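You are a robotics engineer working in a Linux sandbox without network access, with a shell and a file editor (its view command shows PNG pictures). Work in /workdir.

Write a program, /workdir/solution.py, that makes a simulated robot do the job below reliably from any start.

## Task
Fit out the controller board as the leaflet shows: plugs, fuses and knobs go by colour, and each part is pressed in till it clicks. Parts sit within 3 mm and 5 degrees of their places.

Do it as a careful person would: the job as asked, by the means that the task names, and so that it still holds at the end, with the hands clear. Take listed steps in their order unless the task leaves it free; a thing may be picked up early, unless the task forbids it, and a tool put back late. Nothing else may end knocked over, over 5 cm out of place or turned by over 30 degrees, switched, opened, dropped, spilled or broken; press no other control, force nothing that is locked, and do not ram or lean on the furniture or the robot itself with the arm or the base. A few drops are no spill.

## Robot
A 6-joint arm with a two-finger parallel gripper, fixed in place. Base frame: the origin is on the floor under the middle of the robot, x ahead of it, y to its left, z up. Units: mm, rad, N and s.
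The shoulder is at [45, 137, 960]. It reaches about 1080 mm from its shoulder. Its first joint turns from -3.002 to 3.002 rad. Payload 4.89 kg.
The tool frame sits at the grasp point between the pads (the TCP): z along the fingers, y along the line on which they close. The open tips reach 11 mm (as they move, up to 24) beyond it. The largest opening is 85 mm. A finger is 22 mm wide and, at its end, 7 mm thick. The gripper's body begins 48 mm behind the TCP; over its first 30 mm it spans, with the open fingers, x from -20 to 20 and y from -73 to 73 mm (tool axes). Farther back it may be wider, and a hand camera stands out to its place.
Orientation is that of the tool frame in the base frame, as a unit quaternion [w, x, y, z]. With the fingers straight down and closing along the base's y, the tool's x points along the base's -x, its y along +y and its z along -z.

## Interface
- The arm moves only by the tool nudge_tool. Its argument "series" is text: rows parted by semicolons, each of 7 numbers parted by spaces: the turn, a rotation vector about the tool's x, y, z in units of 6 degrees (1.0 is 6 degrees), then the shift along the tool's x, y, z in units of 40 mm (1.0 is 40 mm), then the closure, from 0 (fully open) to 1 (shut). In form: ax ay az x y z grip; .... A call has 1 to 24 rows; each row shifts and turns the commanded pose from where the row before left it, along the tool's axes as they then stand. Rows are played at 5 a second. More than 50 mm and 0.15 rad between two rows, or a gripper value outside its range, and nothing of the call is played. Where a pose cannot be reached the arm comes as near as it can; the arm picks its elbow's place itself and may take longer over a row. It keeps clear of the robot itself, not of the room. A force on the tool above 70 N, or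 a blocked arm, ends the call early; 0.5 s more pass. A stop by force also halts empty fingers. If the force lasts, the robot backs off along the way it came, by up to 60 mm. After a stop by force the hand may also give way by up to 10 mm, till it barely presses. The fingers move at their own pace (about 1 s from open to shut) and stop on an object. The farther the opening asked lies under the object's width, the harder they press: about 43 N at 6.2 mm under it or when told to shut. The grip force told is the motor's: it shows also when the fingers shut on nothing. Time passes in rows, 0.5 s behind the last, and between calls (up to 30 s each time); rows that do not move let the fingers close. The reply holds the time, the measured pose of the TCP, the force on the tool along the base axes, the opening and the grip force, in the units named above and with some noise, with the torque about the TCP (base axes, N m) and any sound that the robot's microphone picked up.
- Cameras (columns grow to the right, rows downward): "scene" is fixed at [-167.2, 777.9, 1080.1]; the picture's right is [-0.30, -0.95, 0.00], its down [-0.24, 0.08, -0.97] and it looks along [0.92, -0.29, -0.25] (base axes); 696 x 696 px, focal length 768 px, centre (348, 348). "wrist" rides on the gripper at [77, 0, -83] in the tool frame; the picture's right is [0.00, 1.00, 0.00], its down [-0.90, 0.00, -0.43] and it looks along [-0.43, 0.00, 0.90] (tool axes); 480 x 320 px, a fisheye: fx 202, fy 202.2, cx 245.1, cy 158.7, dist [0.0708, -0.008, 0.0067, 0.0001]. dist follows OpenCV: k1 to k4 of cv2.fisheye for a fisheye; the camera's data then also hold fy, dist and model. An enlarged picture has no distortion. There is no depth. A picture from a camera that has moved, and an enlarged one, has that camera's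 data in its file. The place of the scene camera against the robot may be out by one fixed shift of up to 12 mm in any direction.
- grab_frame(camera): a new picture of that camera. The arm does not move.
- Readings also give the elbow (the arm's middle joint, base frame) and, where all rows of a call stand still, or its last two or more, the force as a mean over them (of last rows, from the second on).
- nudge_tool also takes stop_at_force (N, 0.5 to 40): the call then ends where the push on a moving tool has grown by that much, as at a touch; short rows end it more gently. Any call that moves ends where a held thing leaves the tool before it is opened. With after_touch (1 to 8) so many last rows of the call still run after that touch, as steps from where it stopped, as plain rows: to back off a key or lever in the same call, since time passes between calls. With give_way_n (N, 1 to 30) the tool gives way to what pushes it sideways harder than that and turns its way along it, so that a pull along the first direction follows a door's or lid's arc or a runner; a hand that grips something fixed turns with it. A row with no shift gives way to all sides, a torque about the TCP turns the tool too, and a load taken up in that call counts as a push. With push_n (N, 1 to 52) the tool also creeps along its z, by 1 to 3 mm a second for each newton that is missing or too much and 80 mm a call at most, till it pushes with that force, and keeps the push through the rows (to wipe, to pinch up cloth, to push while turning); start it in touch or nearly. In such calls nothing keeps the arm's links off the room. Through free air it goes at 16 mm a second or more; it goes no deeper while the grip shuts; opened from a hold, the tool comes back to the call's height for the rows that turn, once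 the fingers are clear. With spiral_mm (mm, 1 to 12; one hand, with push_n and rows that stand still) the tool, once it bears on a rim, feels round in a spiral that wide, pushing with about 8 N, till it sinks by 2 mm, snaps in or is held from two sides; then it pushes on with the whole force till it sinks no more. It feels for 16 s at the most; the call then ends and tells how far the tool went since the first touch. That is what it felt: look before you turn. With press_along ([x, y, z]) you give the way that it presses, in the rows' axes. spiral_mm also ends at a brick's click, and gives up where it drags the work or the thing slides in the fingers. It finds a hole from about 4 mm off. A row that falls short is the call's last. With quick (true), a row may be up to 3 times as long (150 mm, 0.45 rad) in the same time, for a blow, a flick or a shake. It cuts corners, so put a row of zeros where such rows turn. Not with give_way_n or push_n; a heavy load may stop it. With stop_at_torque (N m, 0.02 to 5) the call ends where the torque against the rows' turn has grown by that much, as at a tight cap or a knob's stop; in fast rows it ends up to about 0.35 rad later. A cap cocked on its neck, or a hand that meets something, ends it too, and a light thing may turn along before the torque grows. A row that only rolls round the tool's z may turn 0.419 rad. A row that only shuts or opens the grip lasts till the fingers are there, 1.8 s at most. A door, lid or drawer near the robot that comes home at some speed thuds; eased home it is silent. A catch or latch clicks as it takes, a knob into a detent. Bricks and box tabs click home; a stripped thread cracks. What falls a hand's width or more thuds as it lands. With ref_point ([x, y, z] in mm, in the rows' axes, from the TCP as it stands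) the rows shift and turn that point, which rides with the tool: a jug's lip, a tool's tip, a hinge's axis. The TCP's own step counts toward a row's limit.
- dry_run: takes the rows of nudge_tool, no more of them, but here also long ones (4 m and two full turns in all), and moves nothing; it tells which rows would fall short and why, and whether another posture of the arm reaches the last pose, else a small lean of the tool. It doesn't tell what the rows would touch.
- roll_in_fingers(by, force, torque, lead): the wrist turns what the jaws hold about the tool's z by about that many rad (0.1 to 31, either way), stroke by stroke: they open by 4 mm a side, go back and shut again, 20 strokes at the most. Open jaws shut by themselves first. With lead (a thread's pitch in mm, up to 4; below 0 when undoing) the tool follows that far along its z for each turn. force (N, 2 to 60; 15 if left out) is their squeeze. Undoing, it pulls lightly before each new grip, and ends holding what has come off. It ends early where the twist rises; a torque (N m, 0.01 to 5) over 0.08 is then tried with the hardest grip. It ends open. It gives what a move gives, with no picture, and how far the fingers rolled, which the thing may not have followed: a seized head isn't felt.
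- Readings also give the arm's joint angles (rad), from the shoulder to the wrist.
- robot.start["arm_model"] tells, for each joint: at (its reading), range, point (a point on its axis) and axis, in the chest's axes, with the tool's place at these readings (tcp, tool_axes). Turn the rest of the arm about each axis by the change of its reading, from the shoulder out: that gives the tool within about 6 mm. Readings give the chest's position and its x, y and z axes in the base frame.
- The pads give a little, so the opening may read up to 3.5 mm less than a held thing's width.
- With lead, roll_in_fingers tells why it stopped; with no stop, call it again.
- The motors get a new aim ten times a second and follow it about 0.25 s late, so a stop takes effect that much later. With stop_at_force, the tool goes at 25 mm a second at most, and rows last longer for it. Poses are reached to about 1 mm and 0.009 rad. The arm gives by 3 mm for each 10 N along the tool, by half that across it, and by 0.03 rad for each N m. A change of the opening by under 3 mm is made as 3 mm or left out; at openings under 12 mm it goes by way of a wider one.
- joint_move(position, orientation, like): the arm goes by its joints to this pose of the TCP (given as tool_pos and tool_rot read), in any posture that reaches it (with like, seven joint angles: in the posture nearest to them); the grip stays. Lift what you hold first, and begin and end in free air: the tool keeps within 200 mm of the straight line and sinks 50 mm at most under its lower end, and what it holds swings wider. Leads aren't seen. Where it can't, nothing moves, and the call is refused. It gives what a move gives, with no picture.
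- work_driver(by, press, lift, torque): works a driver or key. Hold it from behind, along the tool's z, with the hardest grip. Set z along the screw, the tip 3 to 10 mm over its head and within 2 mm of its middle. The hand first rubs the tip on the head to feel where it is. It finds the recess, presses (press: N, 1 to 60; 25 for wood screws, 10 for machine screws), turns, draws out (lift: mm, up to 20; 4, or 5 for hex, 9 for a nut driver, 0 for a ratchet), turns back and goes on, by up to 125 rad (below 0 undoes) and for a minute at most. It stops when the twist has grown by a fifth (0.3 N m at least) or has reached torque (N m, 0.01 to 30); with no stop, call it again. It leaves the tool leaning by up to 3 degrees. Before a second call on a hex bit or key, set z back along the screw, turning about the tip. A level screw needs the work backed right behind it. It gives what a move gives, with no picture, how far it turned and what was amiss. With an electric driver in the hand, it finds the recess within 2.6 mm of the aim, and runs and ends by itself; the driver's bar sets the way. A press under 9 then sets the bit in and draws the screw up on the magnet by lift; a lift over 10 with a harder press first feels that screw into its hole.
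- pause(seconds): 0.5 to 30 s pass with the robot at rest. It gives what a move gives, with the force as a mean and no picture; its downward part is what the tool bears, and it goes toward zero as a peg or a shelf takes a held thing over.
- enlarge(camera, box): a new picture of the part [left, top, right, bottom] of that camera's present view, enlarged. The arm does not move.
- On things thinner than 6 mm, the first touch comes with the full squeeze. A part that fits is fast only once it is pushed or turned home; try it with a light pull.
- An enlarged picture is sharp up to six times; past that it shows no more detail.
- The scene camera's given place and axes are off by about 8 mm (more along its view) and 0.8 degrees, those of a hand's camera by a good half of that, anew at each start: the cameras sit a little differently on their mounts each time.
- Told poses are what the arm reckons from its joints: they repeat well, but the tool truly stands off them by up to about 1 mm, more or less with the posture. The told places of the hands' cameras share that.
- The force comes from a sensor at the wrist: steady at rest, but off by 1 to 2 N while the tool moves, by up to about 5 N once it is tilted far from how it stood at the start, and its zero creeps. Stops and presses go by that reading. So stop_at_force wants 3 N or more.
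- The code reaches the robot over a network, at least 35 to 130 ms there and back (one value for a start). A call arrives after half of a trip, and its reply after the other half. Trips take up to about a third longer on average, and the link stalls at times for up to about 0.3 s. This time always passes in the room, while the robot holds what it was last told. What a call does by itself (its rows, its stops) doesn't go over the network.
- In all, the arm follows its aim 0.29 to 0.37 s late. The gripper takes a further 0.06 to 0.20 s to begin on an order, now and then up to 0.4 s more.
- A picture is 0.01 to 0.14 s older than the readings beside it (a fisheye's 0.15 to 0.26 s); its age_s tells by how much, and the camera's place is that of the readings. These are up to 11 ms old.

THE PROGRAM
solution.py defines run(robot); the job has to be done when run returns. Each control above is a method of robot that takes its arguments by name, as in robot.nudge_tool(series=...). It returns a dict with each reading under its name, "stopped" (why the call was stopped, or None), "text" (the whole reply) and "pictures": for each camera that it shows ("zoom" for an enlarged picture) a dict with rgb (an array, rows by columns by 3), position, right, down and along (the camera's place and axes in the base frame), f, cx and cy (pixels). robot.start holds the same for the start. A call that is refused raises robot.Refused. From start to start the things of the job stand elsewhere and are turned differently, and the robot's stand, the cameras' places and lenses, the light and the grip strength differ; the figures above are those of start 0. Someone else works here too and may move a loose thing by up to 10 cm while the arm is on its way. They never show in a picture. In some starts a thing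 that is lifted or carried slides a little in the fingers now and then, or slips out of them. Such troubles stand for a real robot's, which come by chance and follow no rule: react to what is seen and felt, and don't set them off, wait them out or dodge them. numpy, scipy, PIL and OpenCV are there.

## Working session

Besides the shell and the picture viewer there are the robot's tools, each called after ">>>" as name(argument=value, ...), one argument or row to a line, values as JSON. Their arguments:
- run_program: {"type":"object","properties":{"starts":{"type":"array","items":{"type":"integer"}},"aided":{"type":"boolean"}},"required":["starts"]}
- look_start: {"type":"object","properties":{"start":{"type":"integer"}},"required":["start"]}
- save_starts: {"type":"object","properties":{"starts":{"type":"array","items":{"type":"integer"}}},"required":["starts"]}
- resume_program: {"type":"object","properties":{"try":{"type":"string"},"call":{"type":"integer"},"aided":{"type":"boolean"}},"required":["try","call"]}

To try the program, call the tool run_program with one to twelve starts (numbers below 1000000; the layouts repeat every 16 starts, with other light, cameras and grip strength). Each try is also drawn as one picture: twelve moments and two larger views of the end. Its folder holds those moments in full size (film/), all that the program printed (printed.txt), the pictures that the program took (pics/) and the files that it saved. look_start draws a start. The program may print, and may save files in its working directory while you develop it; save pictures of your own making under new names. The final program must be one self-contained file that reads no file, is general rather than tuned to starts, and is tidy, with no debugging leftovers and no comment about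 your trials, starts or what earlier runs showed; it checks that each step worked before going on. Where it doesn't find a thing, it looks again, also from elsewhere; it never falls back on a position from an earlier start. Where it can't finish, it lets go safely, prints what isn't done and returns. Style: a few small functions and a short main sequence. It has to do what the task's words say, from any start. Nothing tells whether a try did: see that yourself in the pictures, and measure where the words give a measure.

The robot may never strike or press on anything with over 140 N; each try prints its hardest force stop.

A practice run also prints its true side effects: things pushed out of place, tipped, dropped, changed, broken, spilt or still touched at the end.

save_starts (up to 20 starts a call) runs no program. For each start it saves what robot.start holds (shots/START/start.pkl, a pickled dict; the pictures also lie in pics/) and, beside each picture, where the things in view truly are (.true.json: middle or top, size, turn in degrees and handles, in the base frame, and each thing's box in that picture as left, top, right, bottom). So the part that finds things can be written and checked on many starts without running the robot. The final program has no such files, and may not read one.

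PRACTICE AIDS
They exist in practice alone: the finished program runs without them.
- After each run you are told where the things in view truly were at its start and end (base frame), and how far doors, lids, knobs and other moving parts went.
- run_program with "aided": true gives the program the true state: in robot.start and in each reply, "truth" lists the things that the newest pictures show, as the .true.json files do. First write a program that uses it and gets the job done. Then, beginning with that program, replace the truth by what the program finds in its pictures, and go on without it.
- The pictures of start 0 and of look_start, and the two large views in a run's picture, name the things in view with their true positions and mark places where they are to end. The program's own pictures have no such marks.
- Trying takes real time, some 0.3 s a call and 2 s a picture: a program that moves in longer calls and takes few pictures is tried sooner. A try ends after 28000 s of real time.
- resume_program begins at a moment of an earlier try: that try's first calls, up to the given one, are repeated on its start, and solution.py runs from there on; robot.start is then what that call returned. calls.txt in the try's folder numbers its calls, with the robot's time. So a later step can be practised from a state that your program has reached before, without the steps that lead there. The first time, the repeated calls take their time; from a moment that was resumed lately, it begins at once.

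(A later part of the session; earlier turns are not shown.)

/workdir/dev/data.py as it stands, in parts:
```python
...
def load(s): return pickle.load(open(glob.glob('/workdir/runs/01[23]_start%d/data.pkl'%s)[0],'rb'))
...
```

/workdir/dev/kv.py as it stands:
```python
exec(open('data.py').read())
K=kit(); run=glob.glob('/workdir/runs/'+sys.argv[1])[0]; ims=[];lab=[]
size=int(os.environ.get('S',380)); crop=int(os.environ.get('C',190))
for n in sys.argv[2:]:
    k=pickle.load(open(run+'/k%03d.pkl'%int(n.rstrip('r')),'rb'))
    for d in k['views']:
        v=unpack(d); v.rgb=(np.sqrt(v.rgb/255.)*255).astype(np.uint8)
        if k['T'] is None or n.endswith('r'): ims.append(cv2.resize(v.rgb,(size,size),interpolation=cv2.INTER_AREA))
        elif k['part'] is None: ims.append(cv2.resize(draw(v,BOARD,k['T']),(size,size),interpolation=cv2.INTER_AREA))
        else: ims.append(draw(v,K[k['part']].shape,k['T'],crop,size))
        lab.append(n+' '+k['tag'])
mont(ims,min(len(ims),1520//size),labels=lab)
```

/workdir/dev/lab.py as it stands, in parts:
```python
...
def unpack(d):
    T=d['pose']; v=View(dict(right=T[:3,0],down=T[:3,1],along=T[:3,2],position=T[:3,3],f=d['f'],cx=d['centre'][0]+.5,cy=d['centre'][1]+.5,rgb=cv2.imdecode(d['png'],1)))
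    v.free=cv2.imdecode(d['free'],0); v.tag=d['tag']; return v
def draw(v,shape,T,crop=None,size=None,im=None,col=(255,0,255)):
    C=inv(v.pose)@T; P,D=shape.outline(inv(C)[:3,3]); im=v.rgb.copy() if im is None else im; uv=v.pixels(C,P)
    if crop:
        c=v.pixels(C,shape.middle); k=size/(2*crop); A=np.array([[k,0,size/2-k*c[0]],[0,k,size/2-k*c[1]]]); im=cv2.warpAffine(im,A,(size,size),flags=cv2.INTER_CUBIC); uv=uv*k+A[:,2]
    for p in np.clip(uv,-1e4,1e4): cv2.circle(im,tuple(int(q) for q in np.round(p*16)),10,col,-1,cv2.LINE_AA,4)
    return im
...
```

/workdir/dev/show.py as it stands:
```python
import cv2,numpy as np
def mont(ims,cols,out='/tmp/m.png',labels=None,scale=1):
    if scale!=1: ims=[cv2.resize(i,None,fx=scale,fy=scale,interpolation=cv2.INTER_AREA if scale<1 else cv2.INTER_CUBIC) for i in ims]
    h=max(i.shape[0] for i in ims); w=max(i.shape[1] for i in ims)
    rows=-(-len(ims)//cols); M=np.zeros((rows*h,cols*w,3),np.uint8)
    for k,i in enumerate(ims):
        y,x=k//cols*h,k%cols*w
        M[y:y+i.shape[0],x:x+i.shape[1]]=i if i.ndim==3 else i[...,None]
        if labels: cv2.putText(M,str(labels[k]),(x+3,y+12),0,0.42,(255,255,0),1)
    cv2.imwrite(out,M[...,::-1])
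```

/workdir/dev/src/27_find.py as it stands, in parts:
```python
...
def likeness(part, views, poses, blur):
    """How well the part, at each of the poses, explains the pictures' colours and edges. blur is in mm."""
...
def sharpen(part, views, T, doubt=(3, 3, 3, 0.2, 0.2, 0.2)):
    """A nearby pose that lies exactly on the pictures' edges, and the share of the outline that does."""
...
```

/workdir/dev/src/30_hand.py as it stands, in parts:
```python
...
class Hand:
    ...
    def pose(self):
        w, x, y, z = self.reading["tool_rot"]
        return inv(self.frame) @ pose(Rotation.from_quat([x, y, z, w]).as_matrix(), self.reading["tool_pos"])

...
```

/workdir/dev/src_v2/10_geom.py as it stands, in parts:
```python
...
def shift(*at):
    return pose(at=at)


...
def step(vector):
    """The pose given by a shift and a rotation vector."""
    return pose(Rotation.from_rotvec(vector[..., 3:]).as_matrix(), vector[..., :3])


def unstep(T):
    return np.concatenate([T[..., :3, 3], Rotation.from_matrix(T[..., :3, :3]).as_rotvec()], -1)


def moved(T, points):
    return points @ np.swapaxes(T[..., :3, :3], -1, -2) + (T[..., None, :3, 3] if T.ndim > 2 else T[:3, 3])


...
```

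View /tmp/m.png

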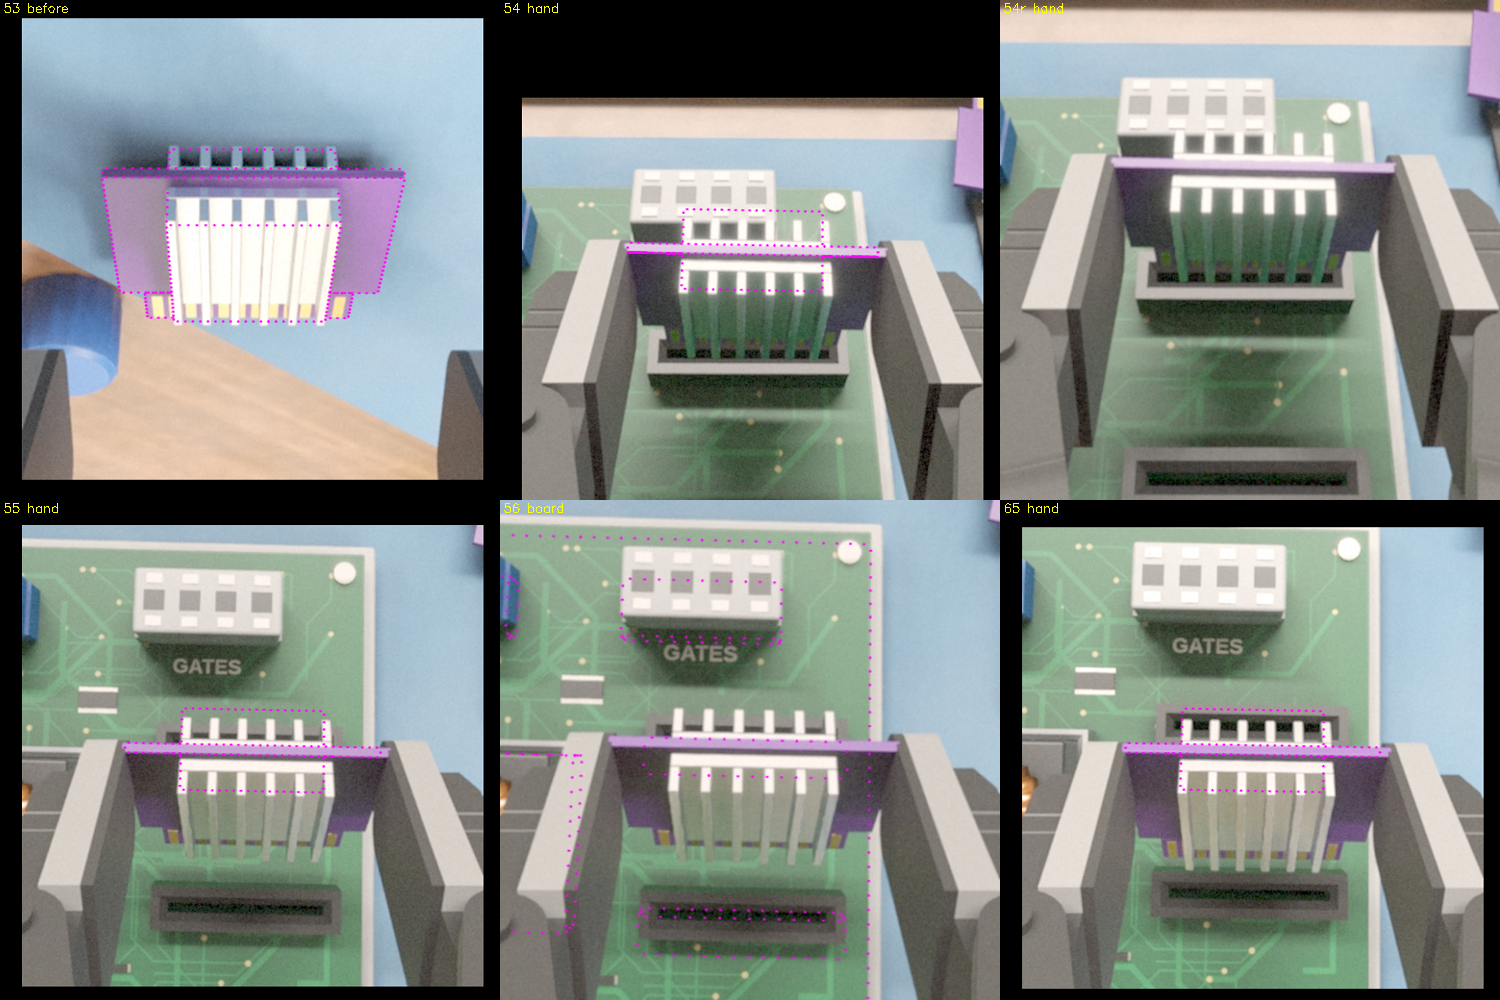

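```bash
cd /workdir/runs; for s in 200 202 203 204 205 206 207; do echo == $s; grep -E " move | board |in hand|pressed|TROUBLE" 019_start$s/log.txt | grep -v "not found" | grep -v keep | python3 -c "
import sys,re
out=[];n=0
for l in sys.stdin:
    t=l[7:].strip()
    if t.startswith('move'): 
        if 'True_' in t: out.append('\n'+' '.join(t.split()[1:3])[:12]+':');n=0
    elif n>=2: continue
    elif t.startswith('board'): v=re.findall(r'-?\d+\.?\d*',t); out.append('B%s(%.1f,%.1f)'%(v[0],float(v[1]),float(v[2])))
    elif t.startswith('in hand'): v=[float(x) for x in re.findall(r'-?\d+\.\d*(?:e-?\d+)?',t)]; out.append('H%.2f/%.2f(%.1f,%.0f)'%(v[0],max(v[:5]),sum(x*x for x in v[5:8])**.5,sum(x*x for x in v[8:])**.5))
    elif t.startswith('pressed'): out.append('OK' if t.endswith('1') else 'no');n+=1
print(' '.join(out[:400]))
" | grep -vE "plug.*OK$|relay.*OK$" | head -14; done
```

```text
== 200

green plug: H0.82/0.82(0.2,0) B0.83(0.1,0.3) OK 
orange plug: H0.99/0.99(0.7,0) B0.89(0.1,-0.0) OK 
blue plug: H0.84/0.84(0.3,0) B0.88(-0.1,0.0) OK 
grey plug: H0.89/0.89(0.5,0) B0.98(-0.1,-0.2) OK 
copper trans: H1.00/1.00(0.8,1) B0.89(0.1,0.2) H0.97/0.97(1.3,3) B0.85(0.2,0.2) H1.00/1.00(1.2,3) B0.87(-0.2,-0.1) 
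white relay: 
white relay: H0.99/0.99(0.8,0) B0.79(0.3,0.0) OK 
white relay: H0.84/1.00(3.9,2) H1.00/1.00(0.7,0) B0.85(-0.1,0.1) OK 
white relay: H0.77/0.77(0.5,0) B0.89(0.0,0.1) OK 
purple card: H0.89/0.99(17.9,16) H1.00/1.00(0.1,0) B0.81(0.1,1.9) no H1.00/1.00(0.2,0) B0.75(0.0,-1.2) no 
purple card: H0.84/1.00(11.9,8) H1.00/1.00(0.1,0) B0.48(0.0,-5.2) no H1.00/1.00(0.2,0) B0.46(-0.3,-4.1) no 
purple card: H0.60/1.00(22.0,28) H1.00/1.00(0.3,0) B0.49(0.1,-1.3) no H1.00/1.00(0.1,0) B0.55(0.2,2.6) no 
purple card: H0.90/1.00(15.7,20) H1.00/1.00(0.2,0) B0.59(0.1,5.2) no H1.00/1.00(0.1,0) B0.43(-0.0,-3.0) no 
== 202

green plug: H0.79/0.79(0.9,1) B0.81(0.4,0.1) OK 
orange plug: H0.79/0.79(0.5,0) B0.92(0.4,-0.2) OK 
blue plug: H0.83/0.83(0.6,1) B0.95(-0.0,0.3) OK 
grey plug: H0.76/0.81(0.8,0) B0.77(-0.0,-0.1) OK 
copper trans: 
copper trans: H0.85/0.85(0.3,1) B0.7(-0.2,-0.2) H0.71/0.86(2.1,1) B0.91(0.1,0.1) no H0.79/0.84(1.3,2) B0.74(-0.2,0.4) H0.85/0.85(0.9,2) B0.89(0.2,0.1) no 
copper trans: H0.90/0.93(0.9,1) B0.77(-0.2,0.1) OK 
white relay: H1.00/1.00(1.1,0) B0.86(-0.1,0.1) OK 
white relay: H0.92/0.92(1.0,1) B0.89(0.0,0.1) OK 
white relay: H0.60/0.74(2.3,2) B0.9(0.0,0.4) OK 
purple card: H0.90/0.95(1.0,1) B0.78(0.4,-0.2) OK 
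purple card: H0.88/0.99(22.5,28) H0.28/0.99(7.1,1) B0.77(0.0,-0.1) no H0.99/1.00(0.5,0) B0.76(-0.1,0.2) no 
purple card: H0.85/0.85(0.7,0) B0.91(-0.2,-0.0) OK 
== 203

green plug: H0.80/0.80(0.5,0) B0.85(-0.1,-0.1) OK 
orange plug: H0.99/0.99(0.4,1) B0.94(-0.1,0.1) OK 
blue plug: H0.71/0.71(0.5,1) B0.88(-0.1,0.0) OK 
grey plug: 
grey plug: 
grey plug: H0.93/0.93(0.5,0) B0.98(0.0,0.2) OK 
copper trans: H0.92/0.92(0.8,1) B0.82(0.3,0.1) OK 
white relay: 
white relay: 
white relay: H0.98/1.00(1.0,1) B0.77(-0.1,0.1) OK 
white relay: H0.99/0.99(0.5,1) B0.74(0.1,-0.1) OK 
white relay: H0.92/1.00(0.4,1) B0.84(-0.2,0.1) OK 
purple card: H0.90/0.90(0.8,0) B0.85(-0.0,0.1) OK 
== 204

green plug: H0.86/0.86(0.7,1) B0.93(0.3,0.1) OK 
orange plug: H0.99/0.99(0.7,1) B0.87(0.2,0.1) OK 
blue plug: H0.79/0.79(0.6,1) B0.94(0.1,-0.2) OK 
grey plug: H0.88/0.88(0.3,0) B0.81(-0.2,0.0) OK 
copper trans: H0.99/0.99(0.9,2) B0.91(0.3,0.3) H0.96/0.96(1.4,3) B0.82(-0.0,0.1) H1.00/1.00(1.0,3) B0.89(-0.1,0.2) H0.95/0.95(0.9,3) B0.81(0.1,-0.2) H1.00/1.00(1.2,3) B0.9(-0.2,0.0) H0.94/0.94(1.3,3) B0.82(0.0,0.1) 
copper trans: H0.94/0.94(0.5,0) B0.94(-0.2,-0.1) H0.96/0.96(1.2,1) B0.83(0.2,-0.1) H0.96/0.96(1.1,2) B0.92(0.0,-0.0) H0.96/0.96(1.1,2) B0.8(0.0,0.2) H0.98/0.98(1.1,2) B0.93(-0.1,-0.1) H0.95/0.95(0.9,2) B0.81(0.0,0.1) 
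copper trans: H0.95/0.95(0.6,0) B0.83(0.1,-0.1) H0.99/0.99(1.4,3) B0.87(-0.3,-0.2) OK 
white relay: H0.99/0.99(1.0,1) B0.75(0.1,0.1) OK 
white relay: H0.99/0.99(0.7,1) B0.86(0.1,0.2) OK 
white relay: H0.97/0.97(0.8,1) B0.75(-2.6,2.9) no H0.94/0.94(0.2,1) B0.77(1.1,-1.1) OK 
purple card: H0.92/1.00(0.4,1) B0.81(0.9,1.1) OK 
purple card: H0.90/0.90(0.3,1) B0.8(0.5,-1.6) OK 
red fuse: H0.71/0.81(7.6,21) H0.96/0.97(0.3,0) B0.83(0.2,-0.6) no H0.99/0.99(0.3,0) B0.82(-0.4,-0.7) no 
== 205

green plug: H0.97/0.97(0.8,1) B0.86(-0.2,-0.2) OK 
orange plug: H0.90/0.90(1.0,1) B0.99(-0.1,-0.0) OK 
blue plug: H0.82/0.82(0.3,0) B0.88(0.1,0.3) OK 
grey plug: H0.99/0.99(1.4,2) B0.83(-0.1,-0.2) OK 
copper trans: H0.87/0.87(0.5,2) B0.91(0.5,0.4) H0.96/0.96(1.4,2) B0.81(0.1,-0.4) H0.87/0.87(1.4,2) B0.91(-0.1,0.1) H0.92/0.92(1.6,2) B0.84(0.2,0.0) OK 
white relay: 
white relay: H0.84/0.84(0.7,0) B0.88(-0.4,0.3) OK 
white relay: H0.99/0.99(0.3,0) B0.91(-0.2,-0.0) OK 
white relay: H0.91/0.91(0.4,1) B0.74(-2.5,2.6) no H0.97/0.97(2.0,4) B0.57(1.1,3.8) no 
white relay: H0.88/0.88(0.9,1) B0.92(1.0,-0.8) OK 
purple card: H0.93/0.93(0.6,1) B0.88(-0.0,-0.7) OK 
purple card: H1.00/1.00(0.7,1) B0.87(0.4,0.1) OK 
red fuse: H0.70/1.00(3.1,9) H1.00/1.00(1.4,0) B0.8(0.3,-0.3) no H1.00/1.00(0.1,0) B0.84(0.4,-0.2) no 
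== 206

green plug: H0.80/0.80(0.6,0) B0.7(0.1,-0.3) OK 
orange plug: H0.80/0.80(0.5,0) B0.87(0.2,0.3) OK 
blue plug: H0.77/0.85(1.5,1) B0.99(-0.1,0.5) OK 
grey plug: H0.78/0.78(0.9,1) B0.93(0.1,0.0) OK 
copper trans: H0.90/0.90(1.1,1) B0.86(-0.0,0.1) OK 
white relay: H0.74/0.87(2.8,1) B0.78(-0.0,0.2) OK 
white relay: H0.76/0.89(3.1,1) H0.91/0.92(0.5,0) B0.8(0.0,0.3) OK 
white relay: H0.49/0.86(2.0,0) B0.83(0.0,0.2) OK 
purple card: H0.44/0.97(14.4,18) H0.98/0.99(0.2,0) B0.42(-0.0,-2.8) no H0.90/0.90(0.1,0) B0.32(-0.0,-1.9)
== 207

green plug: H0.75/0.80(0.3,1) B0.8(-0.0,0.2) OK 
orange plug: H0.86/0.86(0.8,2) B0.89(-0.1,-0.2) OK 
blue plug: H0.84/0.84(0.7,1) B0.9(0.1,0.1) OK 
grey plug: H0.64/0.64(0.2,1) B0.85(-0.2,0.1) OK 
copper trans: H0.88/0.88(0.7,0) B0.84(-0.0,-0.0) OK 
white relay: H1.00/1.00(0.7,1) B0.78(-0.2,0.2) OK 
white relay: H0.91/0.97(0.8,0) B0.75(0.2,0.4) OK 
white relay: H0.95/0.95(1.4,2) B0.86(0.1,-0.0) OK 
purple card: H0.83/1.00(8.1,11) H1.00/1.00(0.1,0) B0.64(0.1,-0.1) no H1.00/1.00(0.1,0) B0.81(0.1,0.0) no 
purple card: H0.86/0.86(1.2,1) B0.87(-0.2,0.1) OK 
purple card: H0.89/0.89(0.5,0) B0.85(-0.2,0.1) OK 
red fuse: H0.79/0.79(1.2,1) B0.8(0.0,-0.1) OK 
blue fuse: H0.77/1.00(5.3,10) H0.79/0.93(1.7,6) B0.39(2.5,-5.3) no H0.79/0.96(4.4,6) H0.74/0.85(1.7,1) B0.48(1.3,-2.9) no 
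```

```bash
cd /workdir/dev; cat data.py | head -30; cat > t_hand.py <<'EOF'
exec(open('data.py').read())
import re
K=kit()
def cases(pat):
    for d in sorted(glob.glob('/workdir/runs/'+pat)):
        L=open(d+'/log.txt').read().split('\n'); first=False
        for i,l in enumerate(L):
            if 'gripped' in l: first=True
            if ' in hand ' in l and first:
                first=False
                v=np.array([float(x) for x in l.split('] [')[1].strip(' ]').split()]); n=int(L[i+1].split()[2])
                k=pickle.load(open(d+'/k%03d.pkl'%n,'rb'))
                yield d[-3:],n,k,k['T']@inv(step(v/(1,1,1,57,57,57)))
SL = step(np.array([(x, 0, z, 0, angle, 0) for x in np.arange(-12, 13, 1.5) for z in np.arange(-12, 15, 1.5) for angle in (-0.12,0,0.12)]))
if __name__=='__main__':
  for s,n,k,expected in cases(sys.argv[1]):
    part=K[k['part']]; view=unpack(k['views'][0]); H=k['hand']
    middle=moved(expected,part.shape.middle); pivot=pose(H[:3,:3],middle)
    slid=pivot@SL@inv(pivot)@expected
    scores=likeness(part,[view],slid,1)-8*norm(SL[:,:3,3],axis=1)
    across=abs((inv(expected)@H)[:3,1]).round()
    doubt = np.where(np.r_[1 - across, across], (1, 1, 1, 0.05, 0.05, 0.05), (0.7, 0.7, 0.7, 0.02, 0.02, 0.02))
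    fits=[sharpen(part,[view],T,doubt) for T in (expected,*slid[np.argsort(-scores)[:3]])]
    lk=likeness(part,[view],np.array([f[0] for f in fits]),0.3)
    def dd(T): 
        u=unstep(inv(expected@shift(*part.shape.middle))@T@shift(*part.shape.middle)); return '%.1f,%.0f'%(norm(u[:3]),norm(u[3:])*57)
    b=1+lk[1:].argmax(); dv=moved(fits[b][0],part.shape.middle)-middle
    if lk[b]>lk[0]*1.03 or fits[0][1]<0.65: print(s,n,part.name,' | '.join('%.2f %d (%s)'%(f[1],l,dd(f[0])) for f,l in zip(fits[:1]+[fits[b]],lk[[0,b]])),dv.round(1))
EOF
export OMP_NUM_THREADS=1 OPENBLAS_NUM_THREADS=1; time python3 t_hand.py '019*'
```

```text
exec(open('/workdir/dev/lab.py').read())
from show import mont
STARTS=[16,33,2,3,4,5,6,23,8,9,10,11,12,13,14,15]
def load(s): return pickle.load(open(glob.glob('/workdir/runs/01[23]_start%d/data.pkl'%s)[0],'rb'))
def ortho(views,T,ur,vr,s=1):
    u,v=np.meshgrid(np.arange(ur[0],ur[1],1/s),np.arange(vr[1],vr[0],-1/s)); P=np.stack([u,v,0*u],-1)
    acc=np.zeros(P.shape,np.float32); W=np.zeros(u.shape,np.float32)+1e-6
    for w in views:
        px=w.pixels(inv(w.pose)@T,P); k=sample(w.free,px)*np.exp(-norm(px-240,axis=-1)/15); acc+=sample(w.rgb,px)*k[...,None]*1e6; W+=k*1e6
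    return (acc/W[...,None]).astype(np.uint8)
200 22 copper transformer 1.00 645 (0.8,1) | 0.45 757 (6.9,7) [ 0.2 -6.2 -3. ]
200 47 white relay 0.99 432 (0.8,0) | 0.99 447 (1.8,0) [ 0.4 -0.1 -1.8]
200 51 white relay 0.84 465 (0.7,0) | 1.00 563 (2.9,2) [-0.1  0.9 -2.7]
200 77 purple card 0.84 437 (0.6,0) | 0.99 1129 (15.4,8) [ -0.    4.8 -14.7]
200 92 purple card 0.60 360 (0.6,1) | 0.75 366 (6.1,7) [-0.2 -0.9 -6. ]
200 107 purple card 0.90 392 (0.6,1) | 0.26 453 (11.0,9) [-0.2  5.3  9.6]
200 122 purple card 0.83 403 (0.7,0) | 0.55 616 (15.0,8) [ -0.    7.  -13.3]
200 138 purple card 0.98 1107 (1.5,3) | 0.96 1164 (12.0,3) [ -0.    2.2 -11.8]
200 175 purple card 0.51 143 (0.2,1) | 0.58 396 (3.8,10) [ 0.1  3.3 -1.9]
200 197 purple card 0.81 771 (0.2,0) | 0.89 891 (6.4,3) [-0.   1.6 -6.2]
200 201 red fuse 0.89 52 (0.7,1) | 0.48 140 (6.6,7) [-4.7 -0.3 -4.7]
200 214 blue fuse 0.72 300 (0.6,2) | 0.59 312 (2.0,3) [-0.1  0.1 -2. ]
200 218 yellow fuse 0.29 144 (0.6,0) | 0.29 189 (1.4,8) [-0.1  0.9 -1.1]
200 225 yellow fuse 0.76 299 (0.6,1) | 1.00 357 (1.7,12) [0.  1.3 1.1]
201 18 blue plug 1.00 428 (0.6,1) | 0.93 479 (1.8,4) [ 0.3 -1.   1.5]
201 22 grey plug 0.67 618 (0.5,2) | 0.71 667 (1.4,1) [0.5 0.  1.3]
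201 26 copper transformer 0.95 717 (1.2,1) | 0.38 808 (5.3,6) [ 0.1 -4.4 -3. ]
201 44 white relay 0.91 351 (1.0,1) | 0.89 392 (2.2,1) [ 0.5  1.8 -1.1]
201 50 white relay 0.90 378 (1.0,1) | 0.88 390 (2.0,1) [ 0.5  1.5 -1.3]
201 54 purple card 0.88 445 (0.7,1) | 0.77 498 (2.6,7) [-0.3 -1.1 -2.4]
201 74 purple card 0.93 536 (0.6,0) | 0.77 613 (5.4,8) [-0.3 -0.7 -5.4]
201 90 purple card 0.68 250 (1.0,0) | 0.75 667 (2.2,5) [-0.   0.9  2. ]
201 106 purple card 0.90 486 (0.8,1) | 0.59 572 (4.7,9) [ 0.1 -1.4 -4.5]
201 110 purple card 0.89 408 (1.2,1) | 0.76 457 (2.8,6) [ 0.1 -2.8  0.4]
201 125 purple card 0.89 517 (0.8,1) | 0.79 567 (1.5,6) [-0.1 -1.5 -0.2]
201 166 red knob 0.78 615 (1.1,1) | 0.59 679 (8.3,8) [ 3.1  5.1 -5.7]
201 172 white knob 0.66 570 (0.5,3) | 0.58 619 (12.0,10) [ -3.9   2.1 -11.1]
202 4 green plug 0.80 239 (1.0,1) | 0.96 371 (5.4,7) [-0.3  5.3 -1. ]
202 41 copper transformer 0.91 394 (0.9,1) | 0.92 502 (1.8,5) [-0.1  0.4  1.8]
202 45 white relay 1.00 473 (1.1,0) | 0.77 491 (1.0,0) [-0.3  0.8 -0.5]
202 55 white relay 0.60 200 (0.5,3) | 0.74 380 (1.6,2) [-0.5  1.4  0.6]
202 63 purple card 0.88 441 (0.6,1) | 0.71 489 (2.0,7) [-0.  -1.9 -0.6]
202 97 blue fuse 0.75 309 (0.5,2) | 0.73 352 (4.6,1) [ 0.2  2.1 -4.1]
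202 104 yellow fuse 0.79 37 (0.4,1) | 0.45 120 (7.7,7) [-4.7  0.5 -6.1]
202 123 yellow fuse 0.48 256 (0.2,5) | 0.98 371 (3.7,13) [ 0.   3.6 -0.9]
202 138 yellow fuse 0.72 268 (0.4,3) | 0.77 291 (1.3,1) [-0.3  0.6  1.2]
202 154 yellow fuse 0.70 146 (0.1,3) | 0.98 385 (4.1,7) [ 0.   2.8 -3. ]
202 186 yellow fuse 0.67 160 (0.2,0) | 0.98 399 (4.3,8) [ 0.1  3.1 -3. ]
203 4 green plug 0.80 353 (0.5,0) | 0.33 403 (9.2,3) [ 0.3  0.1 -9.2]
203 14 blue plug 0.71 445 (0.5,1) | 0.29 533 (10.9,2) [  0.1  -3.  -10.5]
203 26 grey plug 0.93 848 (0.5,0) | 0.86 888 (3.9,14) [ 0.4  3.4 -1.9]
203 30 copper transformer 0.92 839 (0.6,1) | 0.93 888 (1.6,0) [ 1.1 -0.2 -1.2]
203 52 white relay 0.99 398 (0.4,1) | 0.78 411 (1.8,5) [ 0.6 -1.6  0.4]
203 62 purple card 0.90 534 (0.7,0) | 0.73 610 (3.5,7) [-0.2 -1.9 -3. ]
203 70 red fuse 0.74 217 (0.2,1) | 0.82 331 (3.6,14) [ 0.2  3.  -1.9]
203 83 blue fuse 0.75 227 (0.2,0) | 0.76 308 (2.8,14) [0.  2.8 0.3]
204 20 copper transformer 0.99 735 (0.7,2) | 0.42 813 (10.4,7) [  0.3  -1.3 -10.3]
204 34 copper transformer 0.94 729 (0.5,0) | 0.42 866 (12.1,7) [  0.1   0.4 -12. ]
204 58 white relay 0.99 404 (0.5,1) | 0.82 429 (2.8,1) [ 0.3  1.5 -2.3]
204 62 white relay 0.97 432 (0.7,1) | 0.75 513 (1.7,3) [ 0.2 -1.1  1.4]
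204 68 purple card 0.91 527 (0.5,1) | 0.47 617 (12.3,9) [ 0.2  5.8 10.9]
204 74 purple card 0.90 555 (0.4,1) | 0.76 716 (4.5,8) [ 0.5 -4.   2. ]
204 88 red fuse 0.71 257 (0.3,2) | 0.73 377 (3.5,14) [0.1 2.5 2.5]
204 106 red fuse 0.76 280 (0.0,1) | 1.00 417 (6.0,10) [ 0.   3.  -5.2]
204 121 red fuse 0.79 235 (0.1,0) | 1.00 428 (6.1,9) [ 0.2  2.9 -5.3]
205 8 orange plug 0.90 228 (1.0,1) | 0.73 246 (2.2,5) [-0.1 -2.2 -0.2]
205 20 copper transformer 0.87 648 (0.6,1) | 0.48 799 (9.4,8) [ 0.  -1.5 -9.2]
205 43 white relay 0.91 411 (0.6,1) | 0.94 500 (2.9,2) [-0.1 -2.2  2. ]
205 64 purple card 0.93 555 (0.6,1) | 0.77 652 (2.2,6) [ 0.  -2.1 -0.7]
205 74 red fuse 0.70 273 (0.6,1) | 0.77 423 (9.9,8) [-0.1  2.7 -9.5]
205 90 red fuse 0.75 275 (0.3,1) | 1.00 414 (7.8,8) [-0.   2.7 -7.4]
206 6 green plug 0.80 387 (0.6,0) | 0.82 401 (1.2,0) [-0.6  0.8 -0.6]
206 11 orange plug 0.80 396 (0.5,0) | 0.41 661 (14.4,8) [  0.1  -4.  -13.8]
206 15 blue plug 0.77 397 (1.3,1) | 0.71 428 (1.4,0) [-0.5  0.5 -1.2]
206 19 grey plug 0.78 726 (0.8,1) | 0.42 778 (11.8,9) [ 1.  11.8 -0.3]
206 23 copper transformer 0.90 632 (0.9,1) | 0.43 744 (10.3,7) [ -0.7   0.5 -10.3]
206 43 white relay 0.49 135 (0.7,4) | 0.74 316 (1.3,0) [-0.7  0.8  0.9]
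206 47 purple card 0.48 289 (0.2,2) | 0.48 536 (10.7,8) [ 0.  -9.6  4.6]
207 20 grey plug 0.64 587 (0.1,1) | 0.67 591 (2.0,1) [-0.   1.  -1.7]
207 24 copper transformer 0.88 613 (0.7,0) | 0.54 805 (9.0,7) [-0.  -1.5 -8.9]
207 28 white relay 1.00 393 (0.6,1) | 0.77 412 (2.8,1) [ 0.4  1.  -2.6]
207 32 white relay 0.91 380 (0.8,0) | 0.72 563 (11.3,7) [  0.1   3.3 -10.8]
207 40 purple card 0.83 410 (0.3,1) | 0.58 778 (3.1,7) [-0.1  2.3  2. ]
207 55 purple card 0.85 533 (1.2,1) | 0.82 558 (2.1,9) [-0.1 -2.  -0.6]
207 69 blue fuse 0.77 271 (0.4,1) | 1.00 341 (6.2,10) [ 0.1  3.4 -5.1]
207 86 blue fuse 0.76 242 (0.3,1) | 1.00 341 (6.2,9) [ 0.1  3.2 -5.3]
207 107 blue fuse 0.72 227 (0.2,1) | 1.00 337 (3.2,10) [-0.   2.3 -2.2]
207 122 blue fuse 0.77 236 (0.1,1) | 1.00 341 (3.3,10) [-0.   2.5 -2.2]
real	0m12.660s
user	0m12.715s
sys	0m0.252s
```

```bash
cd /workdir/dev; cat > t_hand2.py <<'EOF'
from t_hand import *
want=[tuple(a.split(':')) for a in sys.argv[2:]]; ims=[];lab=[]
for s,n,k,expected in cases(sys.argv[1]):
    if (s,str(n)) not in want: continue
    part=K[k['part']]; view=unpack(k['views'][0]); H=k['hand']
    across=abs((inv(expected)@H)[:3,1]).round()
    doubt = np.where(np.r_[1 - across, across], (1, 1, 1, 0.05, 0.05, 0.05), (0.7, 0.7, 0.7, 0.02, 0.02, 0.02))
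    T,sh=sharpen(part,[view],expected,doubt)
    view.rgb=(np.sqrt(view.rgb/255.)*255).astype(np.uint8)
    ims.append(draw(view,part.shape,T,int(os.environ.get('C',110)),380)); lab.append('%s %d %.2f lean %d'%(s,n,sh,np.degrees(np.arccos(-H[2,2]))))
mont(ims,4,labels=lab)
EOF
python3 t_hand2.py '019*' 207:69 207:86 204:88 204:106 205:74 203:70 202:104 202:123 200:201 200:214 200:218 202:97
```

```text
(no output)
```

View /tmp/m.png

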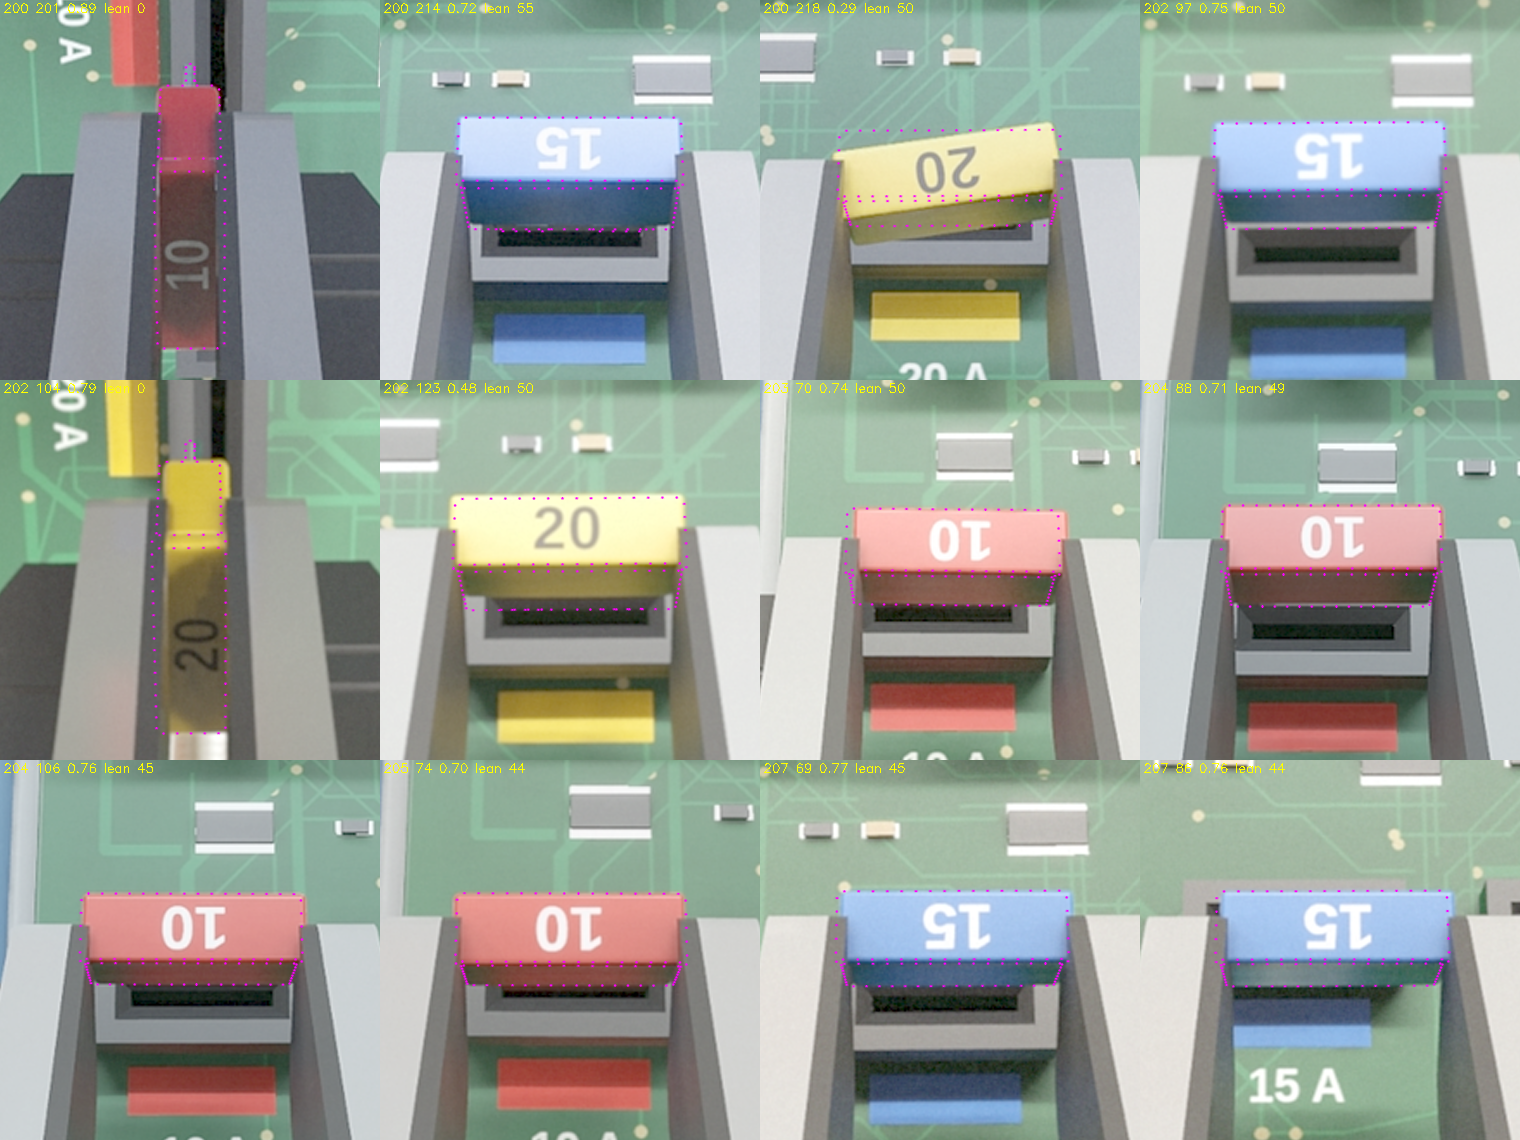

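```bash
cd /workdir/runs; for s in 200 202 204 205; do echo == $s; awk '/move copper/{c=1} /move white relay/{c=0} c' 019_start$s/log.txt | grep -E "move|in hand|touch|pressed|TROUBLE|keep.*hand|gripped" | cut -c1-150 | sed 's/np.float64//g; s/in hand \[.*\] \[/in hand [/' | awk '/keep/{printf "k%s ",$3; next} {print}' | head -34; done
```

```text
== 200
 372.0 move copper transformer ((0.06), np.True_, 30, array([27.,  6., 23.]), [14, 0], (0.0))
 389.0 gripped 29.9 [-0.38  0.13 -0.22 -0.   -0.    0.  ]
 393.7 in hand [-0.15 -0.06 -0.75  0.5  -0.09 -0.06]
k22  397.3 touch [ 0.24 -0.    4.58]
 403.0 in hand [ 1.26  0.23 -0.38 -0.01 -3.06 -0.07]
k24  406.6 touch [0.29 0.39 3.85]
 412.6 in hand [ 0.06 -1.21  0.02 -2.94  0.03  0.17]
k26  416.1 touch [-0.33  0.27  5.21]
 419.5 TROUBLE copper transformer stopped in row 6: the held thing left the tool; the commanded pose is now the measured one
== 202
 429.9 move copper transformer ((0.05), np.True_, 30, array([27.,  6., 23.]), [0, 0], (-0.0))
 447.2 gripped 29.9 [-0.1   0.2   0.08 -0.    0.   -0.  ]
 450.7 TROUBLE copper transformer stopped in row 6: the held thing left the tool; the commanded pose is now the measured one
 538.2 move copper transformer ((0.32), np.True_, 30, array([27.,  6., 23.]), [34, 55], (0.8))
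 556.9 gripped 29.9 [ 0.37  0.06  1.07  0.    0.   -0.  ]
 562.5 in hand [-0.27  0.2  -0.03  0.02  1.21 -0.31]
k27  566.7 touch [-0.14  0.13  3.07]
 580.5 in hand [-0.16  0.92 -1.86 -1.13 -0.06  0.03]
k29  584.7 touch [-0.2  -0.14  1.5 ]
 588.2 pressed [0.08 0.7  0.4 ] 0
 597.0 in hand [ 0.59  0.78  0.82  0.17 -2.11  0.08]
k31  600.9 touch [-0.91 -0.01  2.87]
 609.8 in hand [ 0.74  0.47  0.01  1.53 -0.3  -0.52]
k33  613.8 touch [-0.01 -0.53  2.25]
 617.5 pressed [-0.01 -0.81  1.15] 0
 626.4 in hand [-0.41 -0.77  0.61 -0.32  0.37  0.58]
k35  630.3 touch [-0.39  0.2   3.92]
 639.3 in hand [-0.53 -0.22 -0.49 -1.41  0.33 -0.4 ]
k37  643.3 touch [1.03 0.16 2.4 ]
 652.2 TROUBLE copper transformer the part does not go in
 678.7 move copper transformer ((0.25), np.True_, 30, array([27.,  6., 23.]), [50, 40], (0.6))
 692.9 gripped 29.9 [ 0.33 -0.15  0.22 -0.   -0.    0.  ]
 700.6 in hand [ 0.08  0.35 -0.84 -0.1  -0.54  0.15]
k41  704.5 touch [0.45 0.11 1.07]
 707.7 pressed [ 0.52 -0.24 -1.33] 1
== 204
 338.5 move copper transformer ((0.05), np.True_, 30, array([27.,  6., 23.]), [1, 0], (0.0))
 353.7 gripped 29.9 [ 0.19  0.03  0.38  0.   -0.01 -0.  ]
 357.7 in hand [-0.62  0.6  -0.35  1.94 -0.12  0.02]
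k20  361.4 touch [0.59 0.05 3.87]
 367.4 in hand [ 1.28  0.6   0.17  0.11 -2.89 -0.18]
k22  371.2 touch [-0.06  0.47  3.64]
 377.1 in hand [ 0.37 -0.89  0.01 -2.81 -0.    0.24]
k24  380.7 touch [-0.44  1.03  4.51]
 386.7 in hand [-0.93  0.05 -0.12 -0.    2.74 -0.22]
k26  390.3 touch [-0.75  0.16  3.78]
 396.1 in hand [0.15 1.18 0.11 2.84 0.02 0.18]
k28  399.7 touch [-0.94  0.37  4.44]
 405.7 in hand [ 1.24  0.35 -0.05 -0.05 -2.99 -0.2 ]
k30  409.3 touch [-0.91 -0.1   4.74]
 415.1 TROUBLE copper transformer the part does not go in
 437.9 move copper transformer ((0.06), np.True_, 30, array([27.,  6., 23.]), [6, 5], (-0.1))
 452.3 gripped 29.9 [ 0.01 -0.58 -0.03 -0.   -0.    0.  ]
 456.5 in hand [ 0.19  0.   -0.45  0.3  -0.16  0.16]
k34  460.3 touch [0.1  0.8  3.91]
 466.3 in hand [-1.21  0.09  0.2   0.    1.49 -0.09]
k36  470.0 touch [0.32 0.29 3.29]
 476.0 in hand [-0.26  1.09 -0.24  1.52  0.01 -0.01]
k38  479.7 touch [0.08 1.06 4.43]
 485.7 in hand [ 1.    0.44  0.14 -0.04 -1.66 -0.16]
k40  489.2 touch [-0.55  0.23  4.11]
 495.2 in hand [ 0.29 -1.06 -0.19 -1.55 -0.05  0.1 ]
k42  498.8 touch [-0.49  0.34  4.42]
 504.8 in hand [-0.9  -0.08  0.02 -0.02  1.55 -0.09]
k44  508.4 touch [-0.14 -0.67  4.49]
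 514.4 TROUBLE copper transformer the part does not go in
 536.3 move copper transformer ((0.09), np.True_, 30, array([27.,  6., 23.]), [6, 5], (0.1))
 550.0 gripped 29.9 [ 0.03 -0.56  0.14  0.   -0.    0.01]
 554.4 in hand [-0.37  0.16 -0.48 -0.    0.42 -0.09]
k48  558.2 touch [-0.12  0.11  3.35]
== 205
 334.6 move copper transformer ((0.06), np.True_, 30, array([27.,  6., 23.]), [13, 0], (0.0))
 351.9 gripped 29.9 [-0.12 -0.3   0.7   0.    0.    0.  ]
 356.7 in hand [-0.31  0.24 -0.24  1.49 -0.16 -0.2 ]
k20  360.6 touch [-0.52  0.05  3.8 ]
 366.5 in hand [ 1.36 -0.35 -0.11  0.16 -2.34 -0.12]
k22  370.4 touch [0.47 0.32 3.11]
 376.2 in hand [-0.28 -1.33 -0.49 -2.27  0.05 -0.13]
k24  379.9 touch [-0.25  1.27  3.76]
 385.9 in hand [-1.51 -0.04  0.44 -0.06  2.09  0.03]
k26  390.2 touch [-0.26  0.29  0.89]
 393.9 pressed [-0.76  0.08 -0.81] 1
```

```bash
cd /workdir/dev; export OMP_NUM_THREADS=1 OPENBLAS_NUM_THREADS=1; S=380 C=190 python3 kv.py 019_start204 19 20 22 24 26 30 34 36 38 48 50 52
```

```text
(no output)
```

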